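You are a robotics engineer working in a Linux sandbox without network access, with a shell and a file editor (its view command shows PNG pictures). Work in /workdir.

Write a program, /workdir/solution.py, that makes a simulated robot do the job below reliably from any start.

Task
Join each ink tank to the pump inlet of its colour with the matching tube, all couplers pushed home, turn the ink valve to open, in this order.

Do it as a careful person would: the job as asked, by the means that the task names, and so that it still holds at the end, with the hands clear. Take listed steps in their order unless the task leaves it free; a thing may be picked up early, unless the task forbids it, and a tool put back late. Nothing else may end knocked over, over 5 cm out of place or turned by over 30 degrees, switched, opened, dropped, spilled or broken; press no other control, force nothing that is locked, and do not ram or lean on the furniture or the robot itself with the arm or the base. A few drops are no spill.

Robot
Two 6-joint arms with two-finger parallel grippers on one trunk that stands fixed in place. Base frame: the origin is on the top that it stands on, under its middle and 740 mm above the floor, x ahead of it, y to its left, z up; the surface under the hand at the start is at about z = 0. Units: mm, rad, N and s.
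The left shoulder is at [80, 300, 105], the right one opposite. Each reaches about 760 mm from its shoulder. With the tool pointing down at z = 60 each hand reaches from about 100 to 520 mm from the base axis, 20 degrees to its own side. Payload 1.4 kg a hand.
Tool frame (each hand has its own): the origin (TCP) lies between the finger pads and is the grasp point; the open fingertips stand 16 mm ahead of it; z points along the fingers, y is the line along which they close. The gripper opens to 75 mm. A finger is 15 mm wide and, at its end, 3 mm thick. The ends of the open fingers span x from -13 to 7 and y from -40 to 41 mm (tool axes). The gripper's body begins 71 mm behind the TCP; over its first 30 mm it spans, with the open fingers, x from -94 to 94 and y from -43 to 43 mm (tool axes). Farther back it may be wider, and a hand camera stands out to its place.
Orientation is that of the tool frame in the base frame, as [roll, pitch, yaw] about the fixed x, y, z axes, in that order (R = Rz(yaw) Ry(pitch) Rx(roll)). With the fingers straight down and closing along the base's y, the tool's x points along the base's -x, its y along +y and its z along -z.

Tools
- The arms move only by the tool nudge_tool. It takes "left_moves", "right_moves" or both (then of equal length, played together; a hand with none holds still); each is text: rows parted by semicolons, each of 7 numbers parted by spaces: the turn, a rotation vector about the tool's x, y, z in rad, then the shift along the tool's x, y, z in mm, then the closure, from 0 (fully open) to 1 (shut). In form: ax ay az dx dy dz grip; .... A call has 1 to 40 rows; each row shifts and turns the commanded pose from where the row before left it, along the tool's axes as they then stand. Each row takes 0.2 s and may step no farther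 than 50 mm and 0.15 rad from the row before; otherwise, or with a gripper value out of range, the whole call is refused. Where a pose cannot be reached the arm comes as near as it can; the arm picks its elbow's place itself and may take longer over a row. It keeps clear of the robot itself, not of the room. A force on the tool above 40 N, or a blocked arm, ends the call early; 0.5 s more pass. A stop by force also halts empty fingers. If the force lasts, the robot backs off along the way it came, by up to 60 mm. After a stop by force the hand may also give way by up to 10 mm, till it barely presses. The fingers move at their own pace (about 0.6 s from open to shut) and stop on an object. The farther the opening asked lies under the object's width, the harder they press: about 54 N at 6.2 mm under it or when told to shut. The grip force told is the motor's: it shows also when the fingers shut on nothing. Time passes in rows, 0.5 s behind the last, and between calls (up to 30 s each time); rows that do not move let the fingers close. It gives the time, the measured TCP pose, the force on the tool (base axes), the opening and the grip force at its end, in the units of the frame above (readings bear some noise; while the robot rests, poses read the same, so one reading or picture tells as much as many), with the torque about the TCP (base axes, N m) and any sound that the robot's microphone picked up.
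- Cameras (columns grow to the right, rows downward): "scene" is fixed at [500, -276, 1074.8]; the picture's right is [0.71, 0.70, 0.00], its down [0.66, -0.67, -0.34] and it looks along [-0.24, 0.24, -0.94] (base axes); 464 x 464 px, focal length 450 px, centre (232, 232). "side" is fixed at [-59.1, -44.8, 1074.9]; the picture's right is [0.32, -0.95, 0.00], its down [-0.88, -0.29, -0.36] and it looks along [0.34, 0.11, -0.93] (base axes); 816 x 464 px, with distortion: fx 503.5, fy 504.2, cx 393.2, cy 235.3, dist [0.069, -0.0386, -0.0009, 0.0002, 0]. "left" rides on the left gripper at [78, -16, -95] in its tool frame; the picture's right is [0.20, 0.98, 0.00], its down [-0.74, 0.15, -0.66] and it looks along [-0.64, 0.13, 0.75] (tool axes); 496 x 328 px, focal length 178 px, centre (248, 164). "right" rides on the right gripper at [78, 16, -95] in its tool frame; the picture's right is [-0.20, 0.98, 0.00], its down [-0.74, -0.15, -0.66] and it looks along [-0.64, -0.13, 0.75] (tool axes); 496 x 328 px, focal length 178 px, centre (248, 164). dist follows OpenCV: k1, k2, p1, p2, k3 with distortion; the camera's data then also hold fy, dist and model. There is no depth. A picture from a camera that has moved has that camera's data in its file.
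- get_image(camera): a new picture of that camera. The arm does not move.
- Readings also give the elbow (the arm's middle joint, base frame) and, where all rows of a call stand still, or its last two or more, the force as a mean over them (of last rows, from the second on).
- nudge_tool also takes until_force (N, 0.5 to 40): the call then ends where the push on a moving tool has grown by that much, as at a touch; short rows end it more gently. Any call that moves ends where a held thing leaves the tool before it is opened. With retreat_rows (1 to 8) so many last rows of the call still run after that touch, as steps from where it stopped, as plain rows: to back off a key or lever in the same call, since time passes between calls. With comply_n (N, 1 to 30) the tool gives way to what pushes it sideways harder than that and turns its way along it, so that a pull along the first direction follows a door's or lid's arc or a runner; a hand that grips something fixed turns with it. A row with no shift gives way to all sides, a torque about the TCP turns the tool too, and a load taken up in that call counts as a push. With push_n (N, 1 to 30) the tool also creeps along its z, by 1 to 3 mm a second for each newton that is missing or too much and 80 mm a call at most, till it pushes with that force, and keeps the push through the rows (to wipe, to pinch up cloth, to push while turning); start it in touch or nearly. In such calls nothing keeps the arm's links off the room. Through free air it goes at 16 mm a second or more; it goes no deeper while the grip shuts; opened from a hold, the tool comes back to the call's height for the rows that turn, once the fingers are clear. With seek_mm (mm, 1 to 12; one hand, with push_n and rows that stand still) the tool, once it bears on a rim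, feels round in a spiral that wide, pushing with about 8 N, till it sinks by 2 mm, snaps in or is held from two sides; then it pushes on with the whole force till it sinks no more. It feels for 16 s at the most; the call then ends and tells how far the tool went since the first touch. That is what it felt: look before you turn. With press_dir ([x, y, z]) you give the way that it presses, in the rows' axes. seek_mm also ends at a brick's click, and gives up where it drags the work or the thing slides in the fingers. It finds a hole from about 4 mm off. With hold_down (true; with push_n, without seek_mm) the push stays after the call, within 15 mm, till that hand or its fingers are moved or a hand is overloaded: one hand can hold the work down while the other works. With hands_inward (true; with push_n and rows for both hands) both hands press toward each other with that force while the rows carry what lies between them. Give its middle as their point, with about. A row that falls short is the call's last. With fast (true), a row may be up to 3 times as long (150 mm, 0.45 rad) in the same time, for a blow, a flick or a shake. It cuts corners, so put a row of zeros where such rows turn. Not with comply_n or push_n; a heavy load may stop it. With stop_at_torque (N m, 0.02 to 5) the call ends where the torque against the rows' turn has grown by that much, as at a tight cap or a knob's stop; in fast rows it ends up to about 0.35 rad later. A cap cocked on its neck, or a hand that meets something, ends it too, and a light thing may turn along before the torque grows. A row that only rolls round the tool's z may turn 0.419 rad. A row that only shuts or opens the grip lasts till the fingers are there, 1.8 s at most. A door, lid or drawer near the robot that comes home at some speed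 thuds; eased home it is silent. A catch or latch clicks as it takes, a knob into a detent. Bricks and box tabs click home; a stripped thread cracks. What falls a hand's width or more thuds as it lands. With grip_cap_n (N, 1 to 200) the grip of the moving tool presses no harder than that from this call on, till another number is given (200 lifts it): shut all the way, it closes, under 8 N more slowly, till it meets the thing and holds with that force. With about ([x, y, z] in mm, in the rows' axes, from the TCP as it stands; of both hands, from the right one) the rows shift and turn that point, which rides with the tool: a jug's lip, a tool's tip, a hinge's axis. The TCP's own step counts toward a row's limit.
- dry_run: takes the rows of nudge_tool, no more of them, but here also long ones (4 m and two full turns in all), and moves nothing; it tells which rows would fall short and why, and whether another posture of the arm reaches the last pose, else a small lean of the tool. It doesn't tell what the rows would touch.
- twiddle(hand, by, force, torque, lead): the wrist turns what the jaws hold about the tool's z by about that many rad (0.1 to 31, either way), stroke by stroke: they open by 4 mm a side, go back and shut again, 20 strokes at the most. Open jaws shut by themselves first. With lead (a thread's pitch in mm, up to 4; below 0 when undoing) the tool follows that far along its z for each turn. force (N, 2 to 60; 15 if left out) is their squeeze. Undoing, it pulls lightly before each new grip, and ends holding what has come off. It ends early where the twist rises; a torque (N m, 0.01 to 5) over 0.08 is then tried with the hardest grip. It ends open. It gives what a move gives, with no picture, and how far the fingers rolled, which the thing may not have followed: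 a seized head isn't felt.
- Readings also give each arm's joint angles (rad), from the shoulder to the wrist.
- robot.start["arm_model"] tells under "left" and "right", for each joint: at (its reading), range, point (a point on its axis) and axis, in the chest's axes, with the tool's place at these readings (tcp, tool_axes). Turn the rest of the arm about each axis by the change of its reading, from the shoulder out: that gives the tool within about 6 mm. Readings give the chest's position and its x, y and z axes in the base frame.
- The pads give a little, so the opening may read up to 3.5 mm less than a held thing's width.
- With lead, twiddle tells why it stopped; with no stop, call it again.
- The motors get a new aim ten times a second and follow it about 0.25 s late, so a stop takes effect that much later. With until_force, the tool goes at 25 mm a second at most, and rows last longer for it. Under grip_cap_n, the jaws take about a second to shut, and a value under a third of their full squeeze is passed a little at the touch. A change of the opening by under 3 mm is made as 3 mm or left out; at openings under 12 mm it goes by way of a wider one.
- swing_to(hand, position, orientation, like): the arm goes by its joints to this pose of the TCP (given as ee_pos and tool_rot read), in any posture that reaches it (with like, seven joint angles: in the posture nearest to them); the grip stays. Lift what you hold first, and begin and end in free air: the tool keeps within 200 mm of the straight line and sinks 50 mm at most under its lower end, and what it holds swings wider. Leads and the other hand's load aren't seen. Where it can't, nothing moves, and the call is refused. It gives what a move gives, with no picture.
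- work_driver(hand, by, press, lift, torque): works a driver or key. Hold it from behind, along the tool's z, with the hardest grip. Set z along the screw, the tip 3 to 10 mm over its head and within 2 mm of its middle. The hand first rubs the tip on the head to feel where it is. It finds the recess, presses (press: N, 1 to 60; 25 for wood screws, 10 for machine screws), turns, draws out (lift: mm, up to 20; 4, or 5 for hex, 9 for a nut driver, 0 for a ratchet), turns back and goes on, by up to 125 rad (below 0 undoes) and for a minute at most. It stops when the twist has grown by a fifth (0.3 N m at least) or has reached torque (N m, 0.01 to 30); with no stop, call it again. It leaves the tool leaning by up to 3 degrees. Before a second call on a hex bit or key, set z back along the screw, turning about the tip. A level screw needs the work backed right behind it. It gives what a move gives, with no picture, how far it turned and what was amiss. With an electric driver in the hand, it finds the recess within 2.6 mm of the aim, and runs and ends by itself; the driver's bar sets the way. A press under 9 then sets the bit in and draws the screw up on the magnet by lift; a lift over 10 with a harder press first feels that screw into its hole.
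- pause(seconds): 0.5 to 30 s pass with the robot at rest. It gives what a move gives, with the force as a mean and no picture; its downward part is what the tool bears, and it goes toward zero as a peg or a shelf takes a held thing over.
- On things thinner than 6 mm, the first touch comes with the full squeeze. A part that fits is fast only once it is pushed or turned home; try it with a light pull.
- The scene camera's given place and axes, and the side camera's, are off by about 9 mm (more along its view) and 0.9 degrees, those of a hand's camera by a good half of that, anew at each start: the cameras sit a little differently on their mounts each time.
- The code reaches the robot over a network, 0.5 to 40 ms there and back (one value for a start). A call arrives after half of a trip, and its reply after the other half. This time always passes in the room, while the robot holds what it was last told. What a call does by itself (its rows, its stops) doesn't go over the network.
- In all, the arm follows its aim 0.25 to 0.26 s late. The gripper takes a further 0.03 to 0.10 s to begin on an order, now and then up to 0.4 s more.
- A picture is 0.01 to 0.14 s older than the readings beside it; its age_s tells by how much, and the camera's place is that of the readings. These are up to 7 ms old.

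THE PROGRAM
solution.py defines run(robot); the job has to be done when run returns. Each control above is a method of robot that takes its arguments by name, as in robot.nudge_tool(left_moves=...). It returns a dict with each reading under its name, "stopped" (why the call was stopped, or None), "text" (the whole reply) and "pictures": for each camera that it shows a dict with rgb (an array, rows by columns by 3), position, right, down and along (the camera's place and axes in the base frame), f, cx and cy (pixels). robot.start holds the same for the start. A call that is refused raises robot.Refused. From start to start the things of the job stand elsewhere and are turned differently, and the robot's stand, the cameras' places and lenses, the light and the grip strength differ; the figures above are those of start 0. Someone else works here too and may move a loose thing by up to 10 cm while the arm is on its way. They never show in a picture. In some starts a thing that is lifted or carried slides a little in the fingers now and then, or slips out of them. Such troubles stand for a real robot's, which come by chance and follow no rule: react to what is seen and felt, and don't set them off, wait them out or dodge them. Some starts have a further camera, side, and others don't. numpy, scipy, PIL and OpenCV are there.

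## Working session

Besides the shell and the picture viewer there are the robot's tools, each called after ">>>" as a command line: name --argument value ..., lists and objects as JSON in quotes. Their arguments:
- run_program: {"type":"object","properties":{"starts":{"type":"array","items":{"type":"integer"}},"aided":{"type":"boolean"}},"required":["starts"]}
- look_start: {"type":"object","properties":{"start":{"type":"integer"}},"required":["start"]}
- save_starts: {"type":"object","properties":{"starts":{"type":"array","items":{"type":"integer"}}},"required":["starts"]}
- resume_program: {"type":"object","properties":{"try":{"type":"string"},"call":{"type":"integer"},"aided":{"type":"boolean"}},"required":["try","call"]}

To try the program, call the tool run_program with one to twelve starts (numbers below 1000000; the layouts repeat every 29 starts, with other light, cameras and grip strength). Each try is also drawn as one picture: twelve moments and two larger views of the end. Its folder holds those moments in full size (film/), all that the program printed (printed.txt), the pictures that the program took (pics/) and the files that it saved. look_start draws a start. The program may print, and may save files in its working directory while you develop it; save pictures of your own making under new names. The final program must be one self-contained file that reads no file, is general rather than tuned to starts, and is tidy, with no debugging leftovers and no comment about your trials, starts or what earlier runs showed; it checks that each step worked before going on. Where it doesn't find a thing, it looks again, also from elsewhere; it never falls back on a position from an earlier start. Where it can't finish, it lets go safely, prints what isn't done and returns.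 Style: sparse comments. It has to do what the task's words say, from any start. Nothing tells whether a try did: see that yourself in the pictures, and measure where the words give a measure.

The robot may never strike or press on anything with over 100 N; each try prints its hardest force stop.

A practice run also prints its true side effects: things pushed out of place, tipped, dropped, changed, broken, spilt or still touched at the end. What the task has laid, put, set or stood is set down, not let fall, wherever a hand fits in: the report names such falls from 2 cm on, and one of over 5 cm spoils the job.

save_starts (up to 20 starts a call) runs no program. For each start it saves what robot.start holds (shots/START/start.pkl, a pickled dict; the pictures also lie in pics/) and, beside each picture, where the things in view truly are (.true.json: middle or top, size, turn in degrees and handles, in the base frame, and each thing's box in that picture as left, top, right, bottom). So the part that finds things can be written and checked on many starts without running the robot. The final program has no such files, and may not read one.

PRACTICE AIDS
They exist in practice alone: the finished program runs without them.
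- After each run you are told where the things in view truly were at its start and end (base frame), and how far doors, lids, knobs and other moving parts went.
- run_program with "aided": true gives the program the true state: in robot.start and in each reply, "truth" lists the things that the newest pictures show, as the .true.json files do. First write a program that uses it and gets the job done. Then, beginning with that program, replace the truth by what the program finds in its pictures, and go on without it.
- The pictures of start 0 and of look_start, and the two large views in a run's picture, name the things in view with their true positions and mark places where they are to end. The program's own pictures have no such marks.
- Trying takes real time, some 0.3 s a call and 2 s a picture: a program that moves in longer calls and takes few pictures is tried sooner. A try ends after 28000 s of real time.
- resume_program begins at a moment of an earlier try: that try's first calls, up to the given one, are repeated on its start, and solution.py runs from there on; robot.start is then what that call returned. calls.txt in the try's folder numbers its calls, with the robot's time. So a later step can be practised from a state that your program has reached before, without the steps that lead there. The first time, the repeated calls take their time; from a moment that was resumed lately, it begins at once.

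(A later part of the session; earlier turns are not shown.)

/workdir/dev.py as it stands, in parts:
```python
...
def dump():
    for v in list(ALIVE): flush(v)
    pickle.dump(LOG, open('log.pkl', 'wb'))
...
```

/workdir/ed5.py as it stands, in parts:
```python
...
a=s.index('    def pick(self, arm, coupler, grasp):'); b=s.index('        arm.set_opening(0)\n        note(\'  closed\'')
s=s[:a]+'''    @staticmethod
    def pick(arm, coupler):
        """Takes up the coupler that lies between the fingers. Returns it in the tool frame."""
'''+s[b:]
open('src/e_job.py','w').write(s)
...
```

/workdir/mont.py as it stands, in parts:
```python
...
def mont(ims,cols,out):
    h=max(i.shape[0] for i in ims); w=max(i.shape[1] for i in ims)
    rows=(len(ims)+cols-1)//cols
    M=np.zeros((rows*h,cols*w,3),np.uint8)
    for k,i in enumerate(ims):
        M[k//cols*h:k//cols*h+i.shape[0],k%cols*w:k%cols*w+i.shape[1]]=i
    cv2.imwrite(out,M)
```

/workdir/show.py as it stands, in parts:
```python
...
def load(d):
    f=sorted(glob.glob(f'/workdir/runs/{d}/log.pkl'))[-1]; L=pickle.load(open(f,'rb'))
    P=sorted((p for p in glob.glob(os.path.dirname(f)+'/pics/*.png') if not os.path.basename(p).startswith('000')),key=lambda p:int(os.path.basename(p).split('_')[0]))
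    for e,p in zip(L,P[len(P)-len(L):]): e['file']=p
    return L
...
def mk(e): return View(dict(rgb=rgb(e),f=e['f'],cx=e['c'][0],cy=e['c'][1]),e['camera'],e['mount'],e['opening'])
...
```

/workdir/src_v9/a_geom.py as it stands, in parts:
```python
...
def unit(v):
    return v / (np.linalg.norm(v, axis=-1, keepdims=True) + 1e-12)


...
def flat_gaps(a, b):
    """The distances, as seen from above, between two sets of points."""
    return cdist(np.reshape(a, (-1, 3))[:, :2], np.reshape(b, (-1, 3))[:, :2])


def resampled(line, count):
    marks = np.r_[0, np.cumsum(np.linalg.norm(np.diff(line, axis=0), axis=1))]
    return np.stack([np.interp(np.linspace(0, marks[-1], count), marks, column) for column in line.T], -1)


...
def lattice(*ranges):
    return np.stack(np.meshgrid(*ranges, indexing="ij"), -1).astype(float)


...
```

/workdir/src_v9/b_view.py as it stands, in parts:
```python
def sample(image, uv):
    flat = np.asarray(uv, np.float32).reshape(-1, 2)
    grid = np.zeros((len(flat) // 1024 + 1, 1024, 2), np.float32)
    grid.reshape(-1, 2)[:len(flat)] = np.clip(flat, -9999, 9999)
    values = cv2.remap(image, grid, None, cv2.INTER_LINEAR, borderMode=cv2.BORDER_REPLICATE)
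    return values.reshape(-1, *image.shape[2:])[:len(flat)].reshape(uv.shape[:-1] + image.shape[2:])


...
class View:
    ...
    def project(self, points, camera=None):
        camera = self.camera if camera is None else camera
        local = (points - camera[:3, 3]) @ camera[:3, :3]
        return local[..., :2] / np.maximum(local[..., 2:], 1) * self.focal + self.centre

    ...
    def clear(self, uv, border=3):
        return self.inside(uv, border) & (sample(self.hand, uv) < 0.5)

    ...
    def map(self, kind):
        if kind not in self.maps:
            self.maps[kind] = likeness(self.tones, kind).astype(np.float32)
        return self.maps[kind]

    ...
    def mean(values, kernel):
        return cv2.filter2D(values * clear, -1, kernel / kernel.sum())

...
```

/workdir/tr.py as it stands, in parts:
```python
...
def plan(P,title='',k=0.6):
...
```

```bash
cd /workdir; cat > x1.py <<'E'
from tr import *
ims=[]; seen={}
for d in sorted(os.listdir('runs'),reverse=True):
    s=int(d.split('start')[-1].split('_')[0]) if 'start' in d else None
    if s is None or s%29 in seen or not os.path.exists(f'runs/{d}/log.pkl'): continue
    try: L=pickle.load(open(f'runs/{d}/log.pkl','rb'))
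    except Exception: continue
    P=[(e['n'],p) for e in L for p in e.get('plans',[])]
    if not P or P[0][0]>80 or any(t[3] for t in P[0][1]['tubes']): continue
    seen[s%29]=(d,P[0][1])
for k in sorted(seen):
    d,p=seen[k]
    near=[(a[0],b[0],round(flat_gaps(a[1],b[1]).min(),1)) for a,b in itertools.combinations(p['tubes'],2) if flat_gaps(a[1],b[1]).min()<11]
    print(k,d,near); p['step']=None; ims.append(plan(p,d,.45))
mont(ims,4,'v/a.png')
for k in range(29):
    if k in seen: continue
    print(k,glob.glob(f'shots/{k}/pics/*true.json')[:1])
E
python3 x1.py; python3 - <<'E'
import json,glob
for k in range(29):
    seen={}
    for f in glob.glob(f'/workdir/shots/{k}/**/*true.json',recursive=True):
        J=json.load(open(f)); J=J if isinstance(J,list) else J.get('things',J)
        for t in J:
            if 'tube' in t['name']: seen[t['name'].split()[0]]=(t.get('middle') or t.get('top'))[2],t['size'][2] if 'size' in t else None
    print(k,{c:v for c,v in seen.items() if v[0]>3.4 or (v[1] or 0)>13})
E
```

```text
0 028_start0 [('black', 'cyan', np.float64(1.6)), ('cyan', 'white', np.float64(1.9))]
1 029_start1 [('black', 'cyan', np.float64(1.3)), ('black', 'white', np.float64(1.1)), ('cyan', 'magenta', np.float64(6.0)), ('yellow', 'green', np.float64(1.3))]
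2 030_start2 [('cyan', 'magenta', np.float64(0.8)), ('cyan', 'white', np.float64(1.3)), ('yellow', 'green', np.float64(1.4))]
3 029_start3 []
4 030_start4 [('black', 'yellow', np.float64(0.8))]
5 029_start5 [('cyan', 'magenta', np.float64(0.8))]
6 029_start6 [('cyan', 'magenta', np.float64(5.3)), ('cyan', 'white', np.float64(4.7))]
7 030_start7 [('cyan', 'white', np.float64(1.9))]
8 030_start8 [('black', 'yellow', np.float64(1.4))]
9 030_start9 [('black', 'yellow', np.float64(4.5))]
10 030_start10 [('black', 'white', np.float64(0.5))]
11 030_start11 [('black', 'yellow', np.float64(1.5)), ('black', 'white', np.float64(7.1))]
12 028_start12 [('black', 'yellow', np.float64(4.9))]
13 030_start13 [('yellow', 'green', np.float64(1.6))]
14 034_start14 [('black', 'yellow', np.float64(1.6)), ('cyan', 'white', np.float64(0.4))]
15 035_start15 [('cyan', 'white', np.float64(0.9))]
16 034_start16 [('cyan', 'white', np.float64(0.7))]
17 034_start17 []
18 035_start18 [('black', 'white', np.float64(1.5)), ('cyan', 'white', np.float64(0.2))]
19 035_start19 []
20 035_start20 []
21 035_start21 [('cyan', 'magenta', np.float64(5.9))]
22 035_start22 []
23 035_start23 [('black', 'yellow', np.float64(0.7))]
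24 035_start24 [('cyan', 'magenta', np.float64(6.3)), ('yellow', 'green', np.float64(0.6))]
25 ['shots/25/pics/000_side.true.json']
26 ['shots/26/pics/000_side.true.json']
27 ['shots/27/pics/000_side.true.json']
28 ['shots/28/pics/000_side.true.json']Traceback (most recent call last):
  File "<stdin>", line 7, in <module>
TypeError: 'NoneType' object is not subscriptable
```

View /workdir/v/a.png

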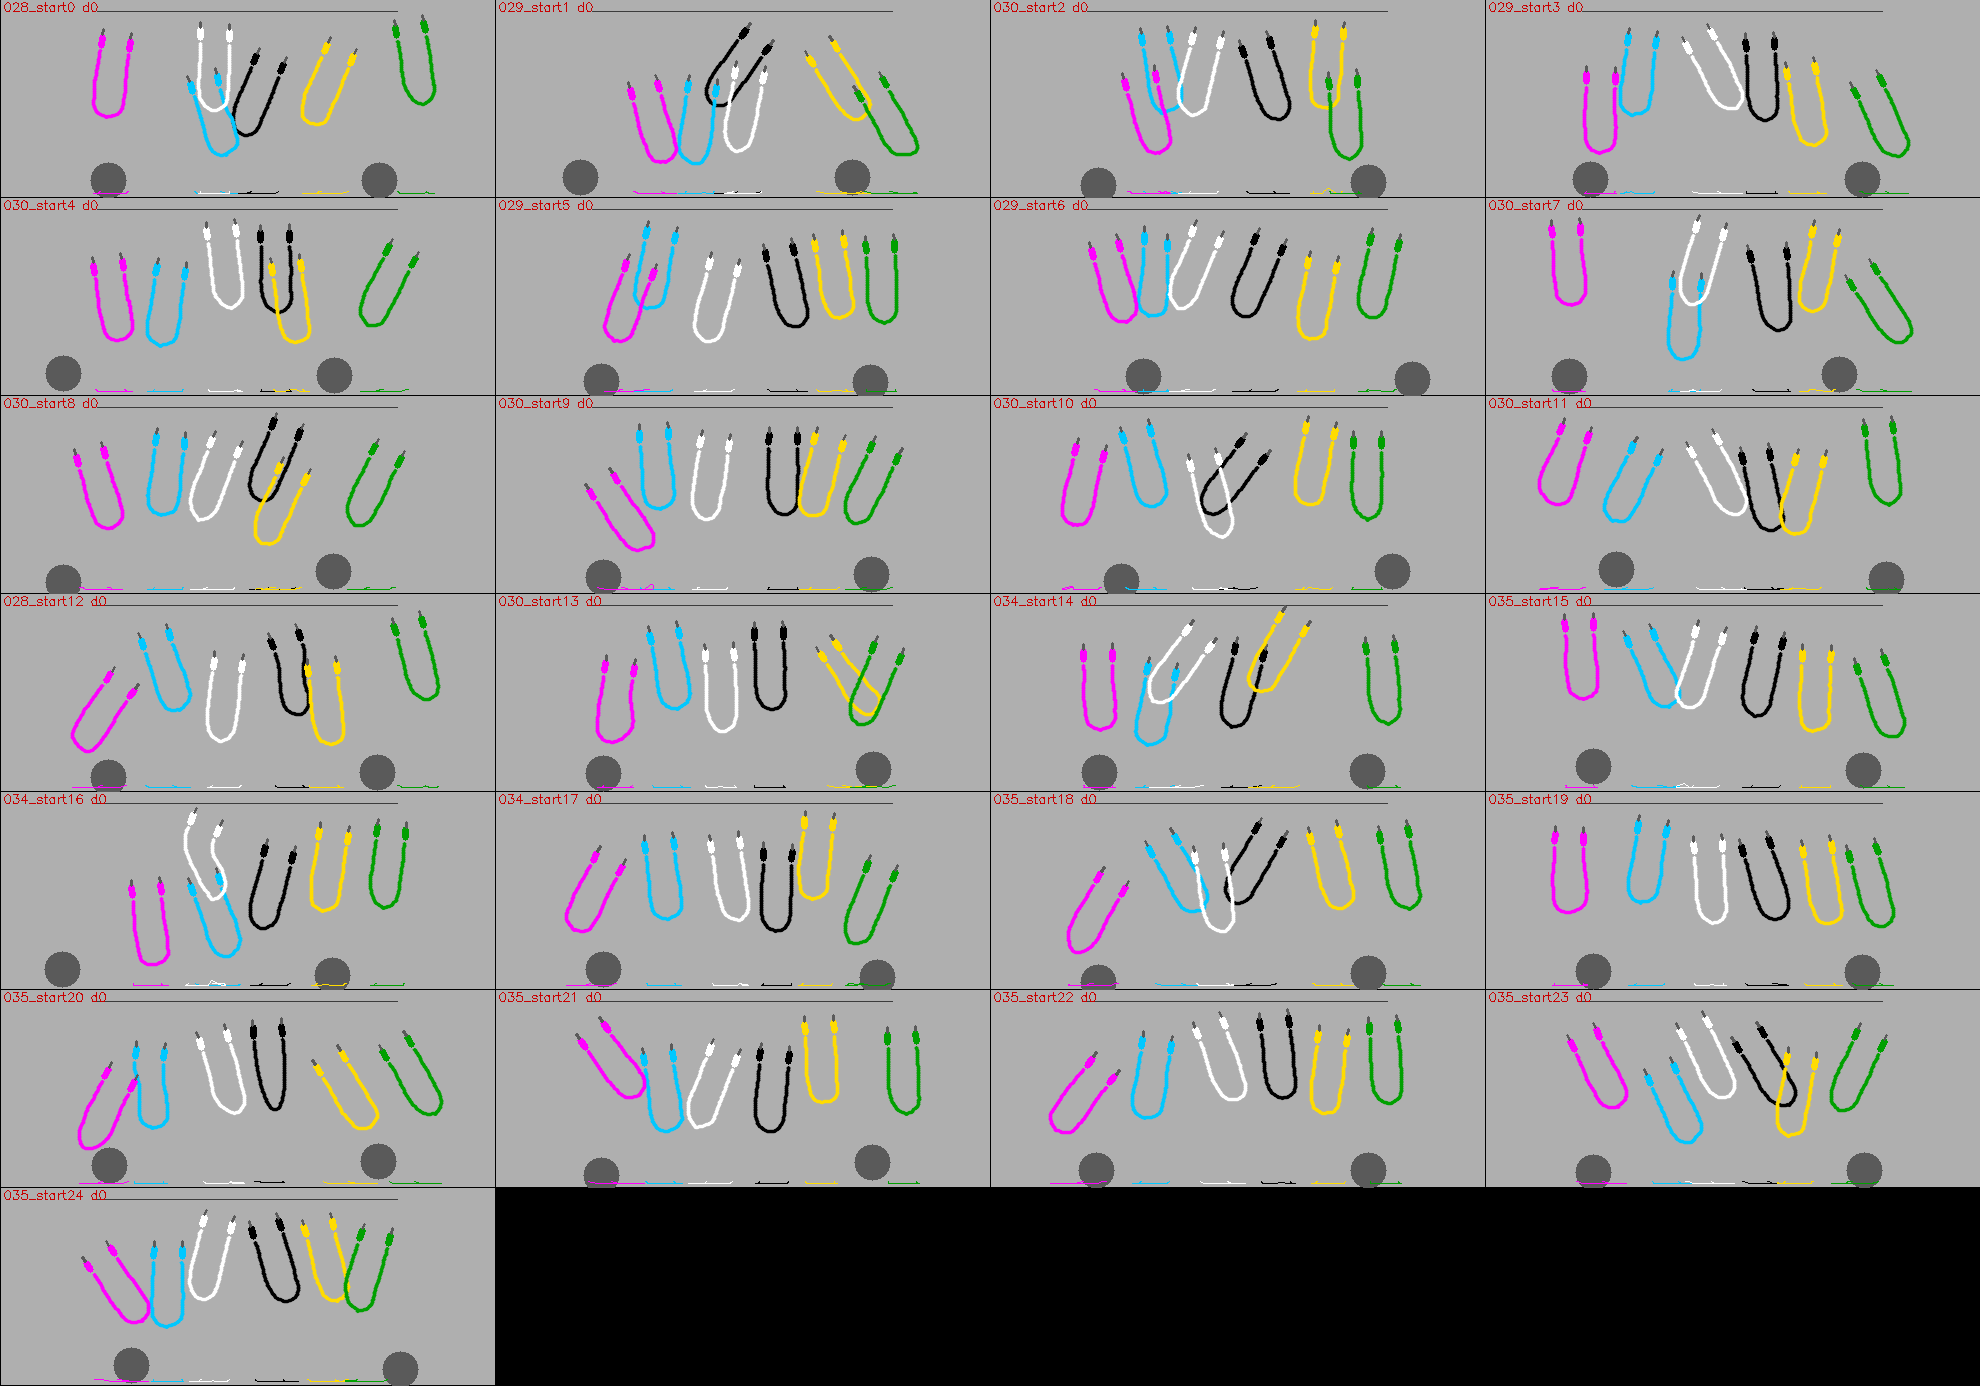

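```bash
cd /workdir; cat pl2.py; cat mont.py; cat > x2.py <<'E'
from tr import *
RUNS='028_start0 029_start1 030_start2 030_start4 029_start5 029_start6 030_start7 030_start8 030_start9 030_start10 030_start11 028_start12 030_start13 034_start14 035_start15 034_start16 035_start18 035_start20 035_start21 035_start23 035_start24'.split()
S={}
for d in RUNS:
    L=load(d); k=next(i for i,e in enumerate(L) if e.get('plans'))
    S[d]=(L[k-9:k+1],L[k]['plans'][0])
pickle.dump(S,open('first.pkl','wb'))
E
python3 x2.py
cat > x3.py <<'E'
from tr import *
S=pickle.load(open('first.pkl','rb')); ims=[]
def ortho(v,c,half=45,k=3):
    g=lattice(np.arange(half,-half,-1/k),np.arange(half,-half,-1/k),(0,))[:,:,0]+np.r_[c[:2],6]
    uv=v.project(g); return sample(v.rgb,uv)[...,::-1].astype(np.uint8), v.clear(uv).mean()
for d,(E,p) in S.items():
    V=[mk(e) for e in E]
    for a,b in itertools.combinations(p['tubes'],2):
        g=flat_gaps(a[1],b[1]).min(1)
        if g.min()>4.6: continue
        c=a[1][g<6].mean(0)
        sc=[(ortho(v,c,45,.2)[1]>.9)/np.linalg.norm(v.camera[:3,3]-c) for v in V]
        im=ortho(V[np.argmax(sc)],c)[0].copy(); cv2.putText(im,f'{d[9:]} {a[0]} {b[0]}',(3,14),0,.5,(0,0,255),1); ims.append(im)
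mont(ims,7,'v/a.png')
E
python3 x3.py
```

```text
from tr import *
import show
def go(run,a,b,daring=0,colours=None):
    L=load(run); V=[e for e in L if a<e['n']<=b and e['opening']>70]; j=job_from(L,V)
    t=time.process_time(); P=Planner(j.arms,j.panel,j.views,j.history,daring); t1=time.process_time()
    st=next(P.steps(colours or j.unjoined()),None)
    print(run,b,len(V),'scene %.1f plan %.1f'%(t1-t,time.process_time()-t1), st and (st.kind,st.arm.name,cs(st.part),st.socket,st.grasp[:2],cs(st.spot),st.rest and 'REST '+cs(st.rest)))
    return plan(as_plan(P,st),f'{run} {b}')
if __name__=='__main__':
    mont([go(*a) for a in eval(sys.argv[1])],3,'v/a.png')
import cv2,sys,numpy as np
def mont(ims,cols,out):
    h=max(i.shape[0] for i in ims); w=max(i.shape[1] for i in ims)
    rows=(len(ims)+cols-1)//cols
    M=np.zeros((rows*h,cols*w,3),np.uint8)
    for k,i in enumerate(ims):
        M[k//cols*h:k//cols*h+i.shape[0],k%cols*w:k%cols*w+i.shape[1]]=i
    cv2.imwrite(out,M)
```

View /workdir/v/a.png

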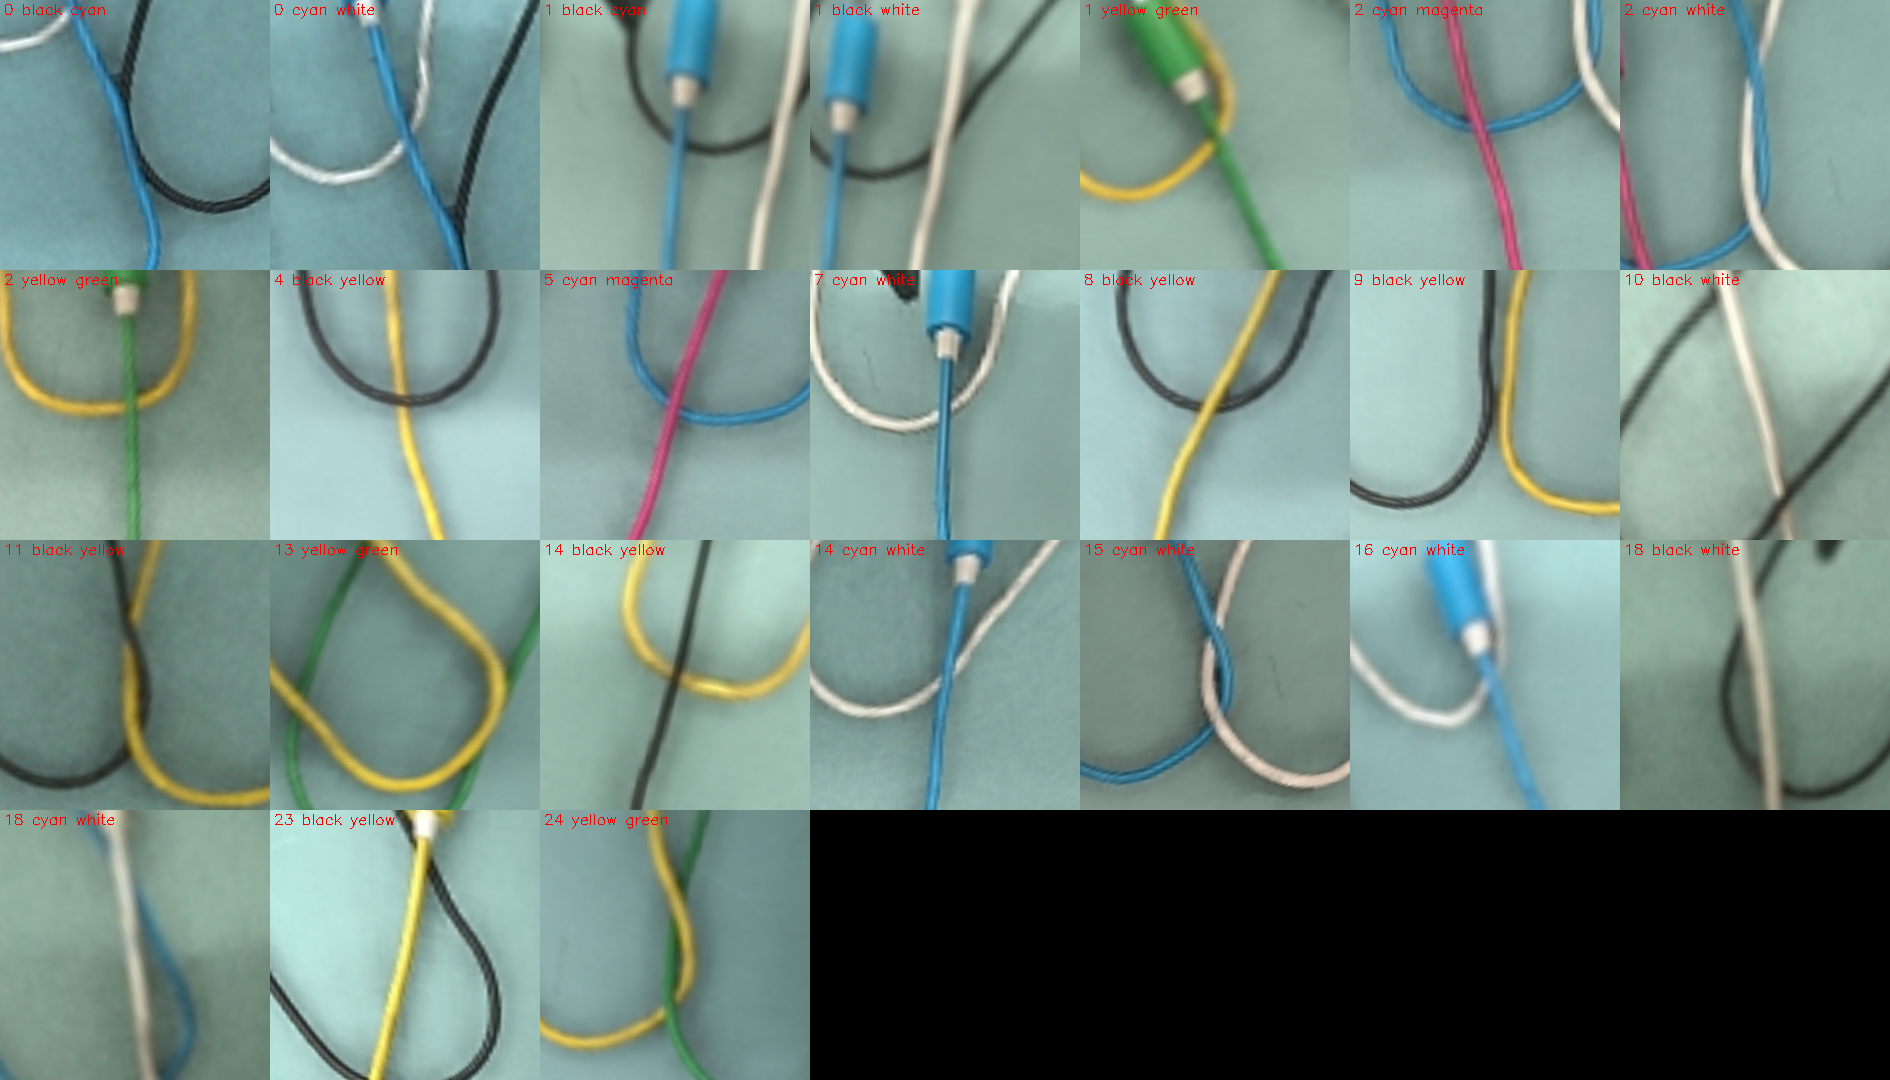

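```bash
cd /workdir; ./rep.sh 030 | cut -c1-150; sed -n 75,125p src/a_geom.py; sed -n 1,60p src/c_coupler.py
```

```text
== 030_start10 [1297] END 2732 cpu 152 MB 327 steps: 15p 3s 9d 2r touches 24
[174] TROUBLE the green coupler does not go in
[552] TROUBLE the green coupler does not go in
[853] TROUBLE the left hand does not hold the coupler
[884] TROUBLE the left hand holds more than the tube
-1.75 -1.5 -1.5 -1.0 -1.5 -1.5 -1.25 -1.25 -1.25 -0.75 -0.75 -0.5* L-88 L-180 
== 030_start11 [1074] END 2304 cpu 120 MB 329 steps: 12p 5s 5d 3r touches 13
[656]    STOP stopped in row 5 (left hand): the held thing left the tool; the commanded pose is now the measured one False [-76.2 
[658] TROUBLE the left arm was stopped: stopped in row 5 (left hand): the held thing left the tool; the commanded pose is now the 
[1019] TROUBLE the yellow coupler slid off its socket
-1.0 -1.75 -1.0 -1.0 -1.5 -0.5 1.0* -1.5 -2.0 -1.0 -1.25 -1.0 -0.5 -0.75 -0.75* -1.0 -0.75 -1.0 None* L0 L-88 L-180 
== 030_start13 [1030] END 2285 cpu 87 MB 248 steps: 14p 0s 4d 3r touches 37
[204] TROUBLE the white coupler does not sit well in the fingers
[255] TROUBLE the white coupler slid off its socket
[819] TROUBLE the cyan coupler does not go in
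[854] TROUBLE the cyan tube is not where it was seen
-0.75 -1.25 -0.25 -1.25 -1.5 -1.0 -1.25 3.25* -1.25 -1.25 -0.75 -1.75 -0.75 -1.0 -0.5* -1.25 -1.5 -1.0 -0.5 -1.25 -1.0 -0.5 -0.25 -1.25 L-89 L-180 
== 030_start2 [1090] END 2301 cpu 124 MB 244 steps: 12p 4s 8d 2r touches 22
-1.25 -1.0 -1.5* -1.75 -1.5 -0.25 -0.5 -1.5 -0.5 -0.5 -1.5* -1.0* L-89 L-180 
== 030_start4 [1952] END 4202 cpu 171 MB 244 steps: 24p 7s 7d 13r touches 48
[213]    STOP stopped in row 3 (right hand): the arm was blocked; the commanded pose is now the measured one False [ -39.  -239.1 
[248] TROUBLE the green coupler does not go in
[545] TROUBLE the magenta coupler does not sit well in the fingers
[569] TROUBLE the hand would touch a tank
[651] TROUBLE the magenta coupler does not go in
[799] TROUBLE the magenta coupler does not go in
[927] TROUBLE the magenta coupler does not sit well in the fingers
[1008] TROUBLE the magenta coupler does not sit well in the fingers
[1138] TROUBLE the magenta coupler does not go in
[1263] TROUBLE the magenta coupler does not go in
[1410] TROUBLE the magenta coupler does not go in
[1536] TROUBLE the magenta coupler does not go in
[1581] TROUBLE the hand would touch a tank
[1771] TROUBLE the magenta coupler does not go in
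[1862] TROUBLE the magenta coupler does not go in
[1952] FAILED cap

== 030_start7 [707] END 1521 cpu 74 MB 239 steps: 12p 0s 5d 2r touches 12
[521] TROUBLE the right hand holds more than the tube
[553] TROUBLE the right hand holds more than the tube
-0.75 0.25 -0.75 -1.0 -1.5 -1.25 -1.25 -1.75 -1.5 -1.75 -1.25 -1.0 L-89 L-180 
== 030_start8 [1018] END 2020 cpu 115 MB 241 steps: 14p 0s 11d 2r touches 17
[57] TROUBLE the left hand holds more than the tube
[309] TROUBLE the right hand does not hold the coupler
[371]    STOP stopped in row 4 (right hand): the held thing left the tool; the commanded pose is now the measured one False [-57.3
[373] TROUBLE the right arm was stopped: stopped in row 4 (right hand): the held thing left the tool; the commanded pose is now th
[735] TROUBLE the right hand holds more than the tube
[767] TROUBLE the right hand holds more than the tube
[799] TROUBLE the right hand holds more than the tube
[831] TROUBLE the right hand holds more than the tube
[863] TROUBLE the right hand holds more than the tube
[895] TROUBLE the right hand holds more than the tube
-1.5 -1.5 -1.75 -1.25 -1.75 -1.25 -1.0 -2.25 -0.75 -2.0 -0.25 -1.0* L-89 L-180 
== 030_start9 [898] END 2001 cpu 73 MB 240 steps: 14p 0s 2d 2r touches 42
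[328] TROUBLE the white coupler does not go in
[815] TROUBLE the hand would touch a tank
-1.0 0.25 -0.25 -1.25 -1.5 -1.5 -0.75 -2.0 -0.75 -0.75 -1.75* -1.25 L-89 L-180 


def rot(vector):
    return Rotation.from_rotvec(vector).as_matrix()


def rotvec(matrix):
    return Rotation.from_matrix(matrix).as_rotvec()


def unit(v):
    return v / (np.linalg.norm(v, axis=-1, keepdims=True) + 1e-12)


def pose(rotation=np.eye(3), position=(0, 0, 0)):
    t = np.eye(4)
    t[:3, :3], t[:3, 3] = rotation, position
    return t


def inv(t):
    return pose(t[:3, :3].T, -t[:3, :3].T @ t[:3, 3])


def carry(t, points):
    return np.asarray(points, float) @ t[:3, :3].T + t[:3, 3]


def nudged(t, step):
    return pose(rot(step[3:6]) @ t[:3, :3], t[:3, 3] + step[:3])


def shifted(t, shift):
    return pose(t[:3, :3], t[:3, 3] + shift)


def difference(a, b):
    return np.r_[a[:3, 3] - b[:3, 3], rotvec(a[:3, :3] @ b[:3, :3].T)]


def between(a, b, count):
    change = difference(b, a)
    return [nudged(a, change * (k + 1) / count) for k in range(count)]


def camera_pose(picture):
    axes = np.c_[picture["right"], picture["down"], picture["along"]]
    return pose(Rotation.from_matrix(axes).as_matrix(), picture["position"])


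def tool_pose(position, yaw=0.0, lean=0.0):
class Coupler:
    """Middle of the body, the axis from tail to nose, and the station along its tube."""

    def __init__(self, colour, centre, axis, quality=0.0):
        self.colour, self.centre, self.axis, self.quality = colour, np.asarray(centre, float), axis, quality
        self.sightings, self.station = [], 0.0

    @property
    def yaw(self):
        return np.arctan2(self.axis[1], self.axis[0])

    def at(self, along):
        return self.centre + np.multiply.outer(along, self.axis)

    def apart(self, other):
        return np.linalg.norm((self.centre - other.centre)[:2])

    def moved(self, t):
        return Coupler(self.colour, carry(t, self.centre), t[:3, :3] @ self.axis, self.quality)

    def nudged(self, step):
        return Coupler(self.colour, self.centre + step[:3], rot(step[3:6]) @ self.axis)

    def laid(self, along=0.0):
        """The same coupler flat on the table, moved along its axis."""
        return Coupler(self.colour, np.r_[self.at(along)[:2], BODY_R], heading(self.yaw))

    def outline(self, view, ends, count):
        """Offsets from the centre, and normals in the picture, along the silhouette of a round part."""
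        side = unit(np.cross(self.axis, view.camera[:3, 1]))
        angles = np.arange(48) * np.pi / 24
        circle = np.outer(np.cos(angles), side) + np.outer(np.sin(angles), np.cross(side, self.axis))
        rims = np.vstack([along * self.axis + radius * circle for along, radius in ends])
        uv = view.project(self.centre + rims)
        hull = cv2.convexHull(uv.astype(np.float32), clockwise=False, returnPoints=False)[:, 0]
        hull = np.r_[hull, hull[0]]
        runs = np.diff(uv[hull], axis=0)
        marks = np.r_[0, np.cumsum(np.linalg.norm(runs, axis=1))]
        places = (np.arange(count) + 0.5) * marks[-1] / count
        offsets = np.stack([np.interp(places, marks, rims[hull, k]) for k in range(3)], -1)
        return offsets, unit(runs[np.searchsorted(marks, places) - 1][:, ::-1] * [1, -1]), uv[hull]


TABLE_LIMITS = (-340, -6, -620, 620)
BODY = ((-BODY_HALF, BODY_R), (BODY_HALF, BODY_R))
TAIL = ((TAIL_END, TAIL_R - 0.5), (-BODY_HALF, TAIL_R + 0.4))


def probe(view, centres, axes):
    """A function that reads a likeness at places along and beside each of these couplers."""
    sight = unit(centres - view.camera[:3, 3])
    across = unit(np.cross(axes, sight))
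    slant = (axes * sight).sum(-1, keepdims=True)
    bulge = np.minimum(4.5 * abs(slant) / np.sqrt(1 - slant ** 2), 25)[..., None]

    def mean(kind, alongs, sides, beyond=0):
        along, side = (np.ravel(g)[:, None] for g in np.meshgrid(alongs, sides))
        along = along + beyond * np.sign(along) * bulge
        uv = view.project(centres[:, None] + along * axes[:, None] + side * across[:, None])
        return (sample(view.map(kind), uv) * view.clear(uv, 0)).reshape(len(centres), len(sides), -1)
```

```bash
cd /workdir; cat > x4.py <<'E'
from tr import *
from scipy.ndimage import minimum_filter1d
S=pickle.load(open('first.pkl','rb'))
def showing(views,colour,line):
    """Along a line: what share of the tube's width shows."""
    aside=unit(np.cross(np.gradient(line,axis=0),Z))
    points=line[:,None]*[1,1,0]+Z*6+aside[:,None]*np.arange(-7,7.1,1)[:,None]
    shares,weights=0.1,0.1
    for view in views:
        uv=view.project(points)
        width=sample(view.map(colour),uv).sum(1)
        sight=view.camera[:3,3]-line
        weight=np.clip((400-np.linalg.norm(sight,axis=-1))/200,0,1)*minimum_filter1d(view.clear(uv).all(1)*1.0,7)*unit(sight)[:,2]**2
        if (weight>0).sum()>12:
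            share=np.clip(width/max(np.median(width[weight>0]),3),0,1)
            shares,weights=shares+weight*minimum_filter1d(share,5),weights+weight
    return shares/weights+0*line[:,0]
if __name__=='__main__':
  for d,(E,p) in S.items():
    V=[mk(e) for e in E]
    for a,b in itertools.permutations(p['tubes'],2):
        line=resampled(a[1],166)
        g=flat_gaps(line,b[1]).min(1)
        if g.min()>8: continue
        sh=showing(V,a[0],line); k=np.flatnonzero(g<9)
        print(d[9:],a[0],'by',b[0],k[0]*2,''.join(str(int(min(v,.99)*10)) if g[i]<9 else '.' for i,v in enumerate(sh) if k[0]<=i<=k[-1]))
E
python3 x4.py
```

```text
0 black by cyan 112 876631000000000003477899
0 cyan by black 62 9999999999999999999999999
0 cyan by white 24 999987777789
0 white by cyan 122 765200000037
1 black by cyan 162 830000012
1 black by white 196 9841111001236788888
1 cyan by black 0 1118999999
1 cyan by magenta 204 99999999986
1 magenta by cyan 198 99999999999
1 yellow by green 174 98200000589
1 white by black 274 9999999988889999999
1 green by yellow 304 99877777886
2 cyan by magenta 146 300000000003
2 cyan by white 192 41000000135788888777776677777777789999
2 magenta by cyan 52 9999999999
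2 yellow by green 172 97100000599
2 white by cyan 194 88888788887777777654433321000012456789
2 green by yellow 290 9986666679
4 black by yellow 158 9621000158
4 yellow by black 68 622222689
5 cyan by magenta 142 100000004
5 magenta by cyan 270 999999999
6 cyan by magenta 192 875433333346788
6 cyan by white 56 9999997666666557778889
6 magenta by cyan 204 888888888999887
6 white by cyan 98 988887766665544445667
7 cyan by white 2 449866666667
7 white by cyan 182 6100000056788
8 black by yellow 140 98300000001
8 yellow by black 262 99999999999
9 black by yellow 82 9999999999999999999998888
9 yellow by black 86 9999999999999999999999888
10 black by white 44 1000000135..................................99999999999999999..........................89999999999
10 white by black 0 999999.............................874211113678........................................................................9999999988888888889
11 black by yellow 184 3100000001234565544333344445677999
11 black by white 62 999999999
11 yellow by black 70 9999997432100015779999999999999999
11 white by black 196 888888889
12 black by yellow 186 98766665555555668899999
12 yellow by black 268 889999999999999999999999
13 yellow by green 90 99999999999......................99999999999999999999999..........................9999999999
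13 green by yellow 38 9420000002......................73100001179...........................................999976421144444444455656
14 black by yellow 264 9731011128
14 cyan by white 286 887777777778999
14 yellow by black 156 99765555789
14 white by cyan 104 887642000000368
15 cyan by white 94 9998777777788999851000000259
15 white by cyan 184 888777777777776531000013578
16 cyan by white 312 7655553000
16 white by cyan 112 6310000014
18 black by white 86 434433211111333358..............9988410000029
18 cyan by white 52 2221100000000012234456.......................7300000000000
18 white by black 12 999999999999999999............9999998888899
18 white by cyan 226 99988888888889...................99988888888999888899
21 cyan by magenta 288 8887766666777899
21 magenta by cyan 116 87777777777889
23 black by yellow 130 800000002............................................876410000011267
23 yellow by black 238 999999999...........................99999999444
24 cyan by magenta 90 557888888998
24 magenta by cyan 118 787777789888
24 yellow by green 180 73000002689999999999999999999999
24 green by yellow 204 9888888889999976421000111124678
```

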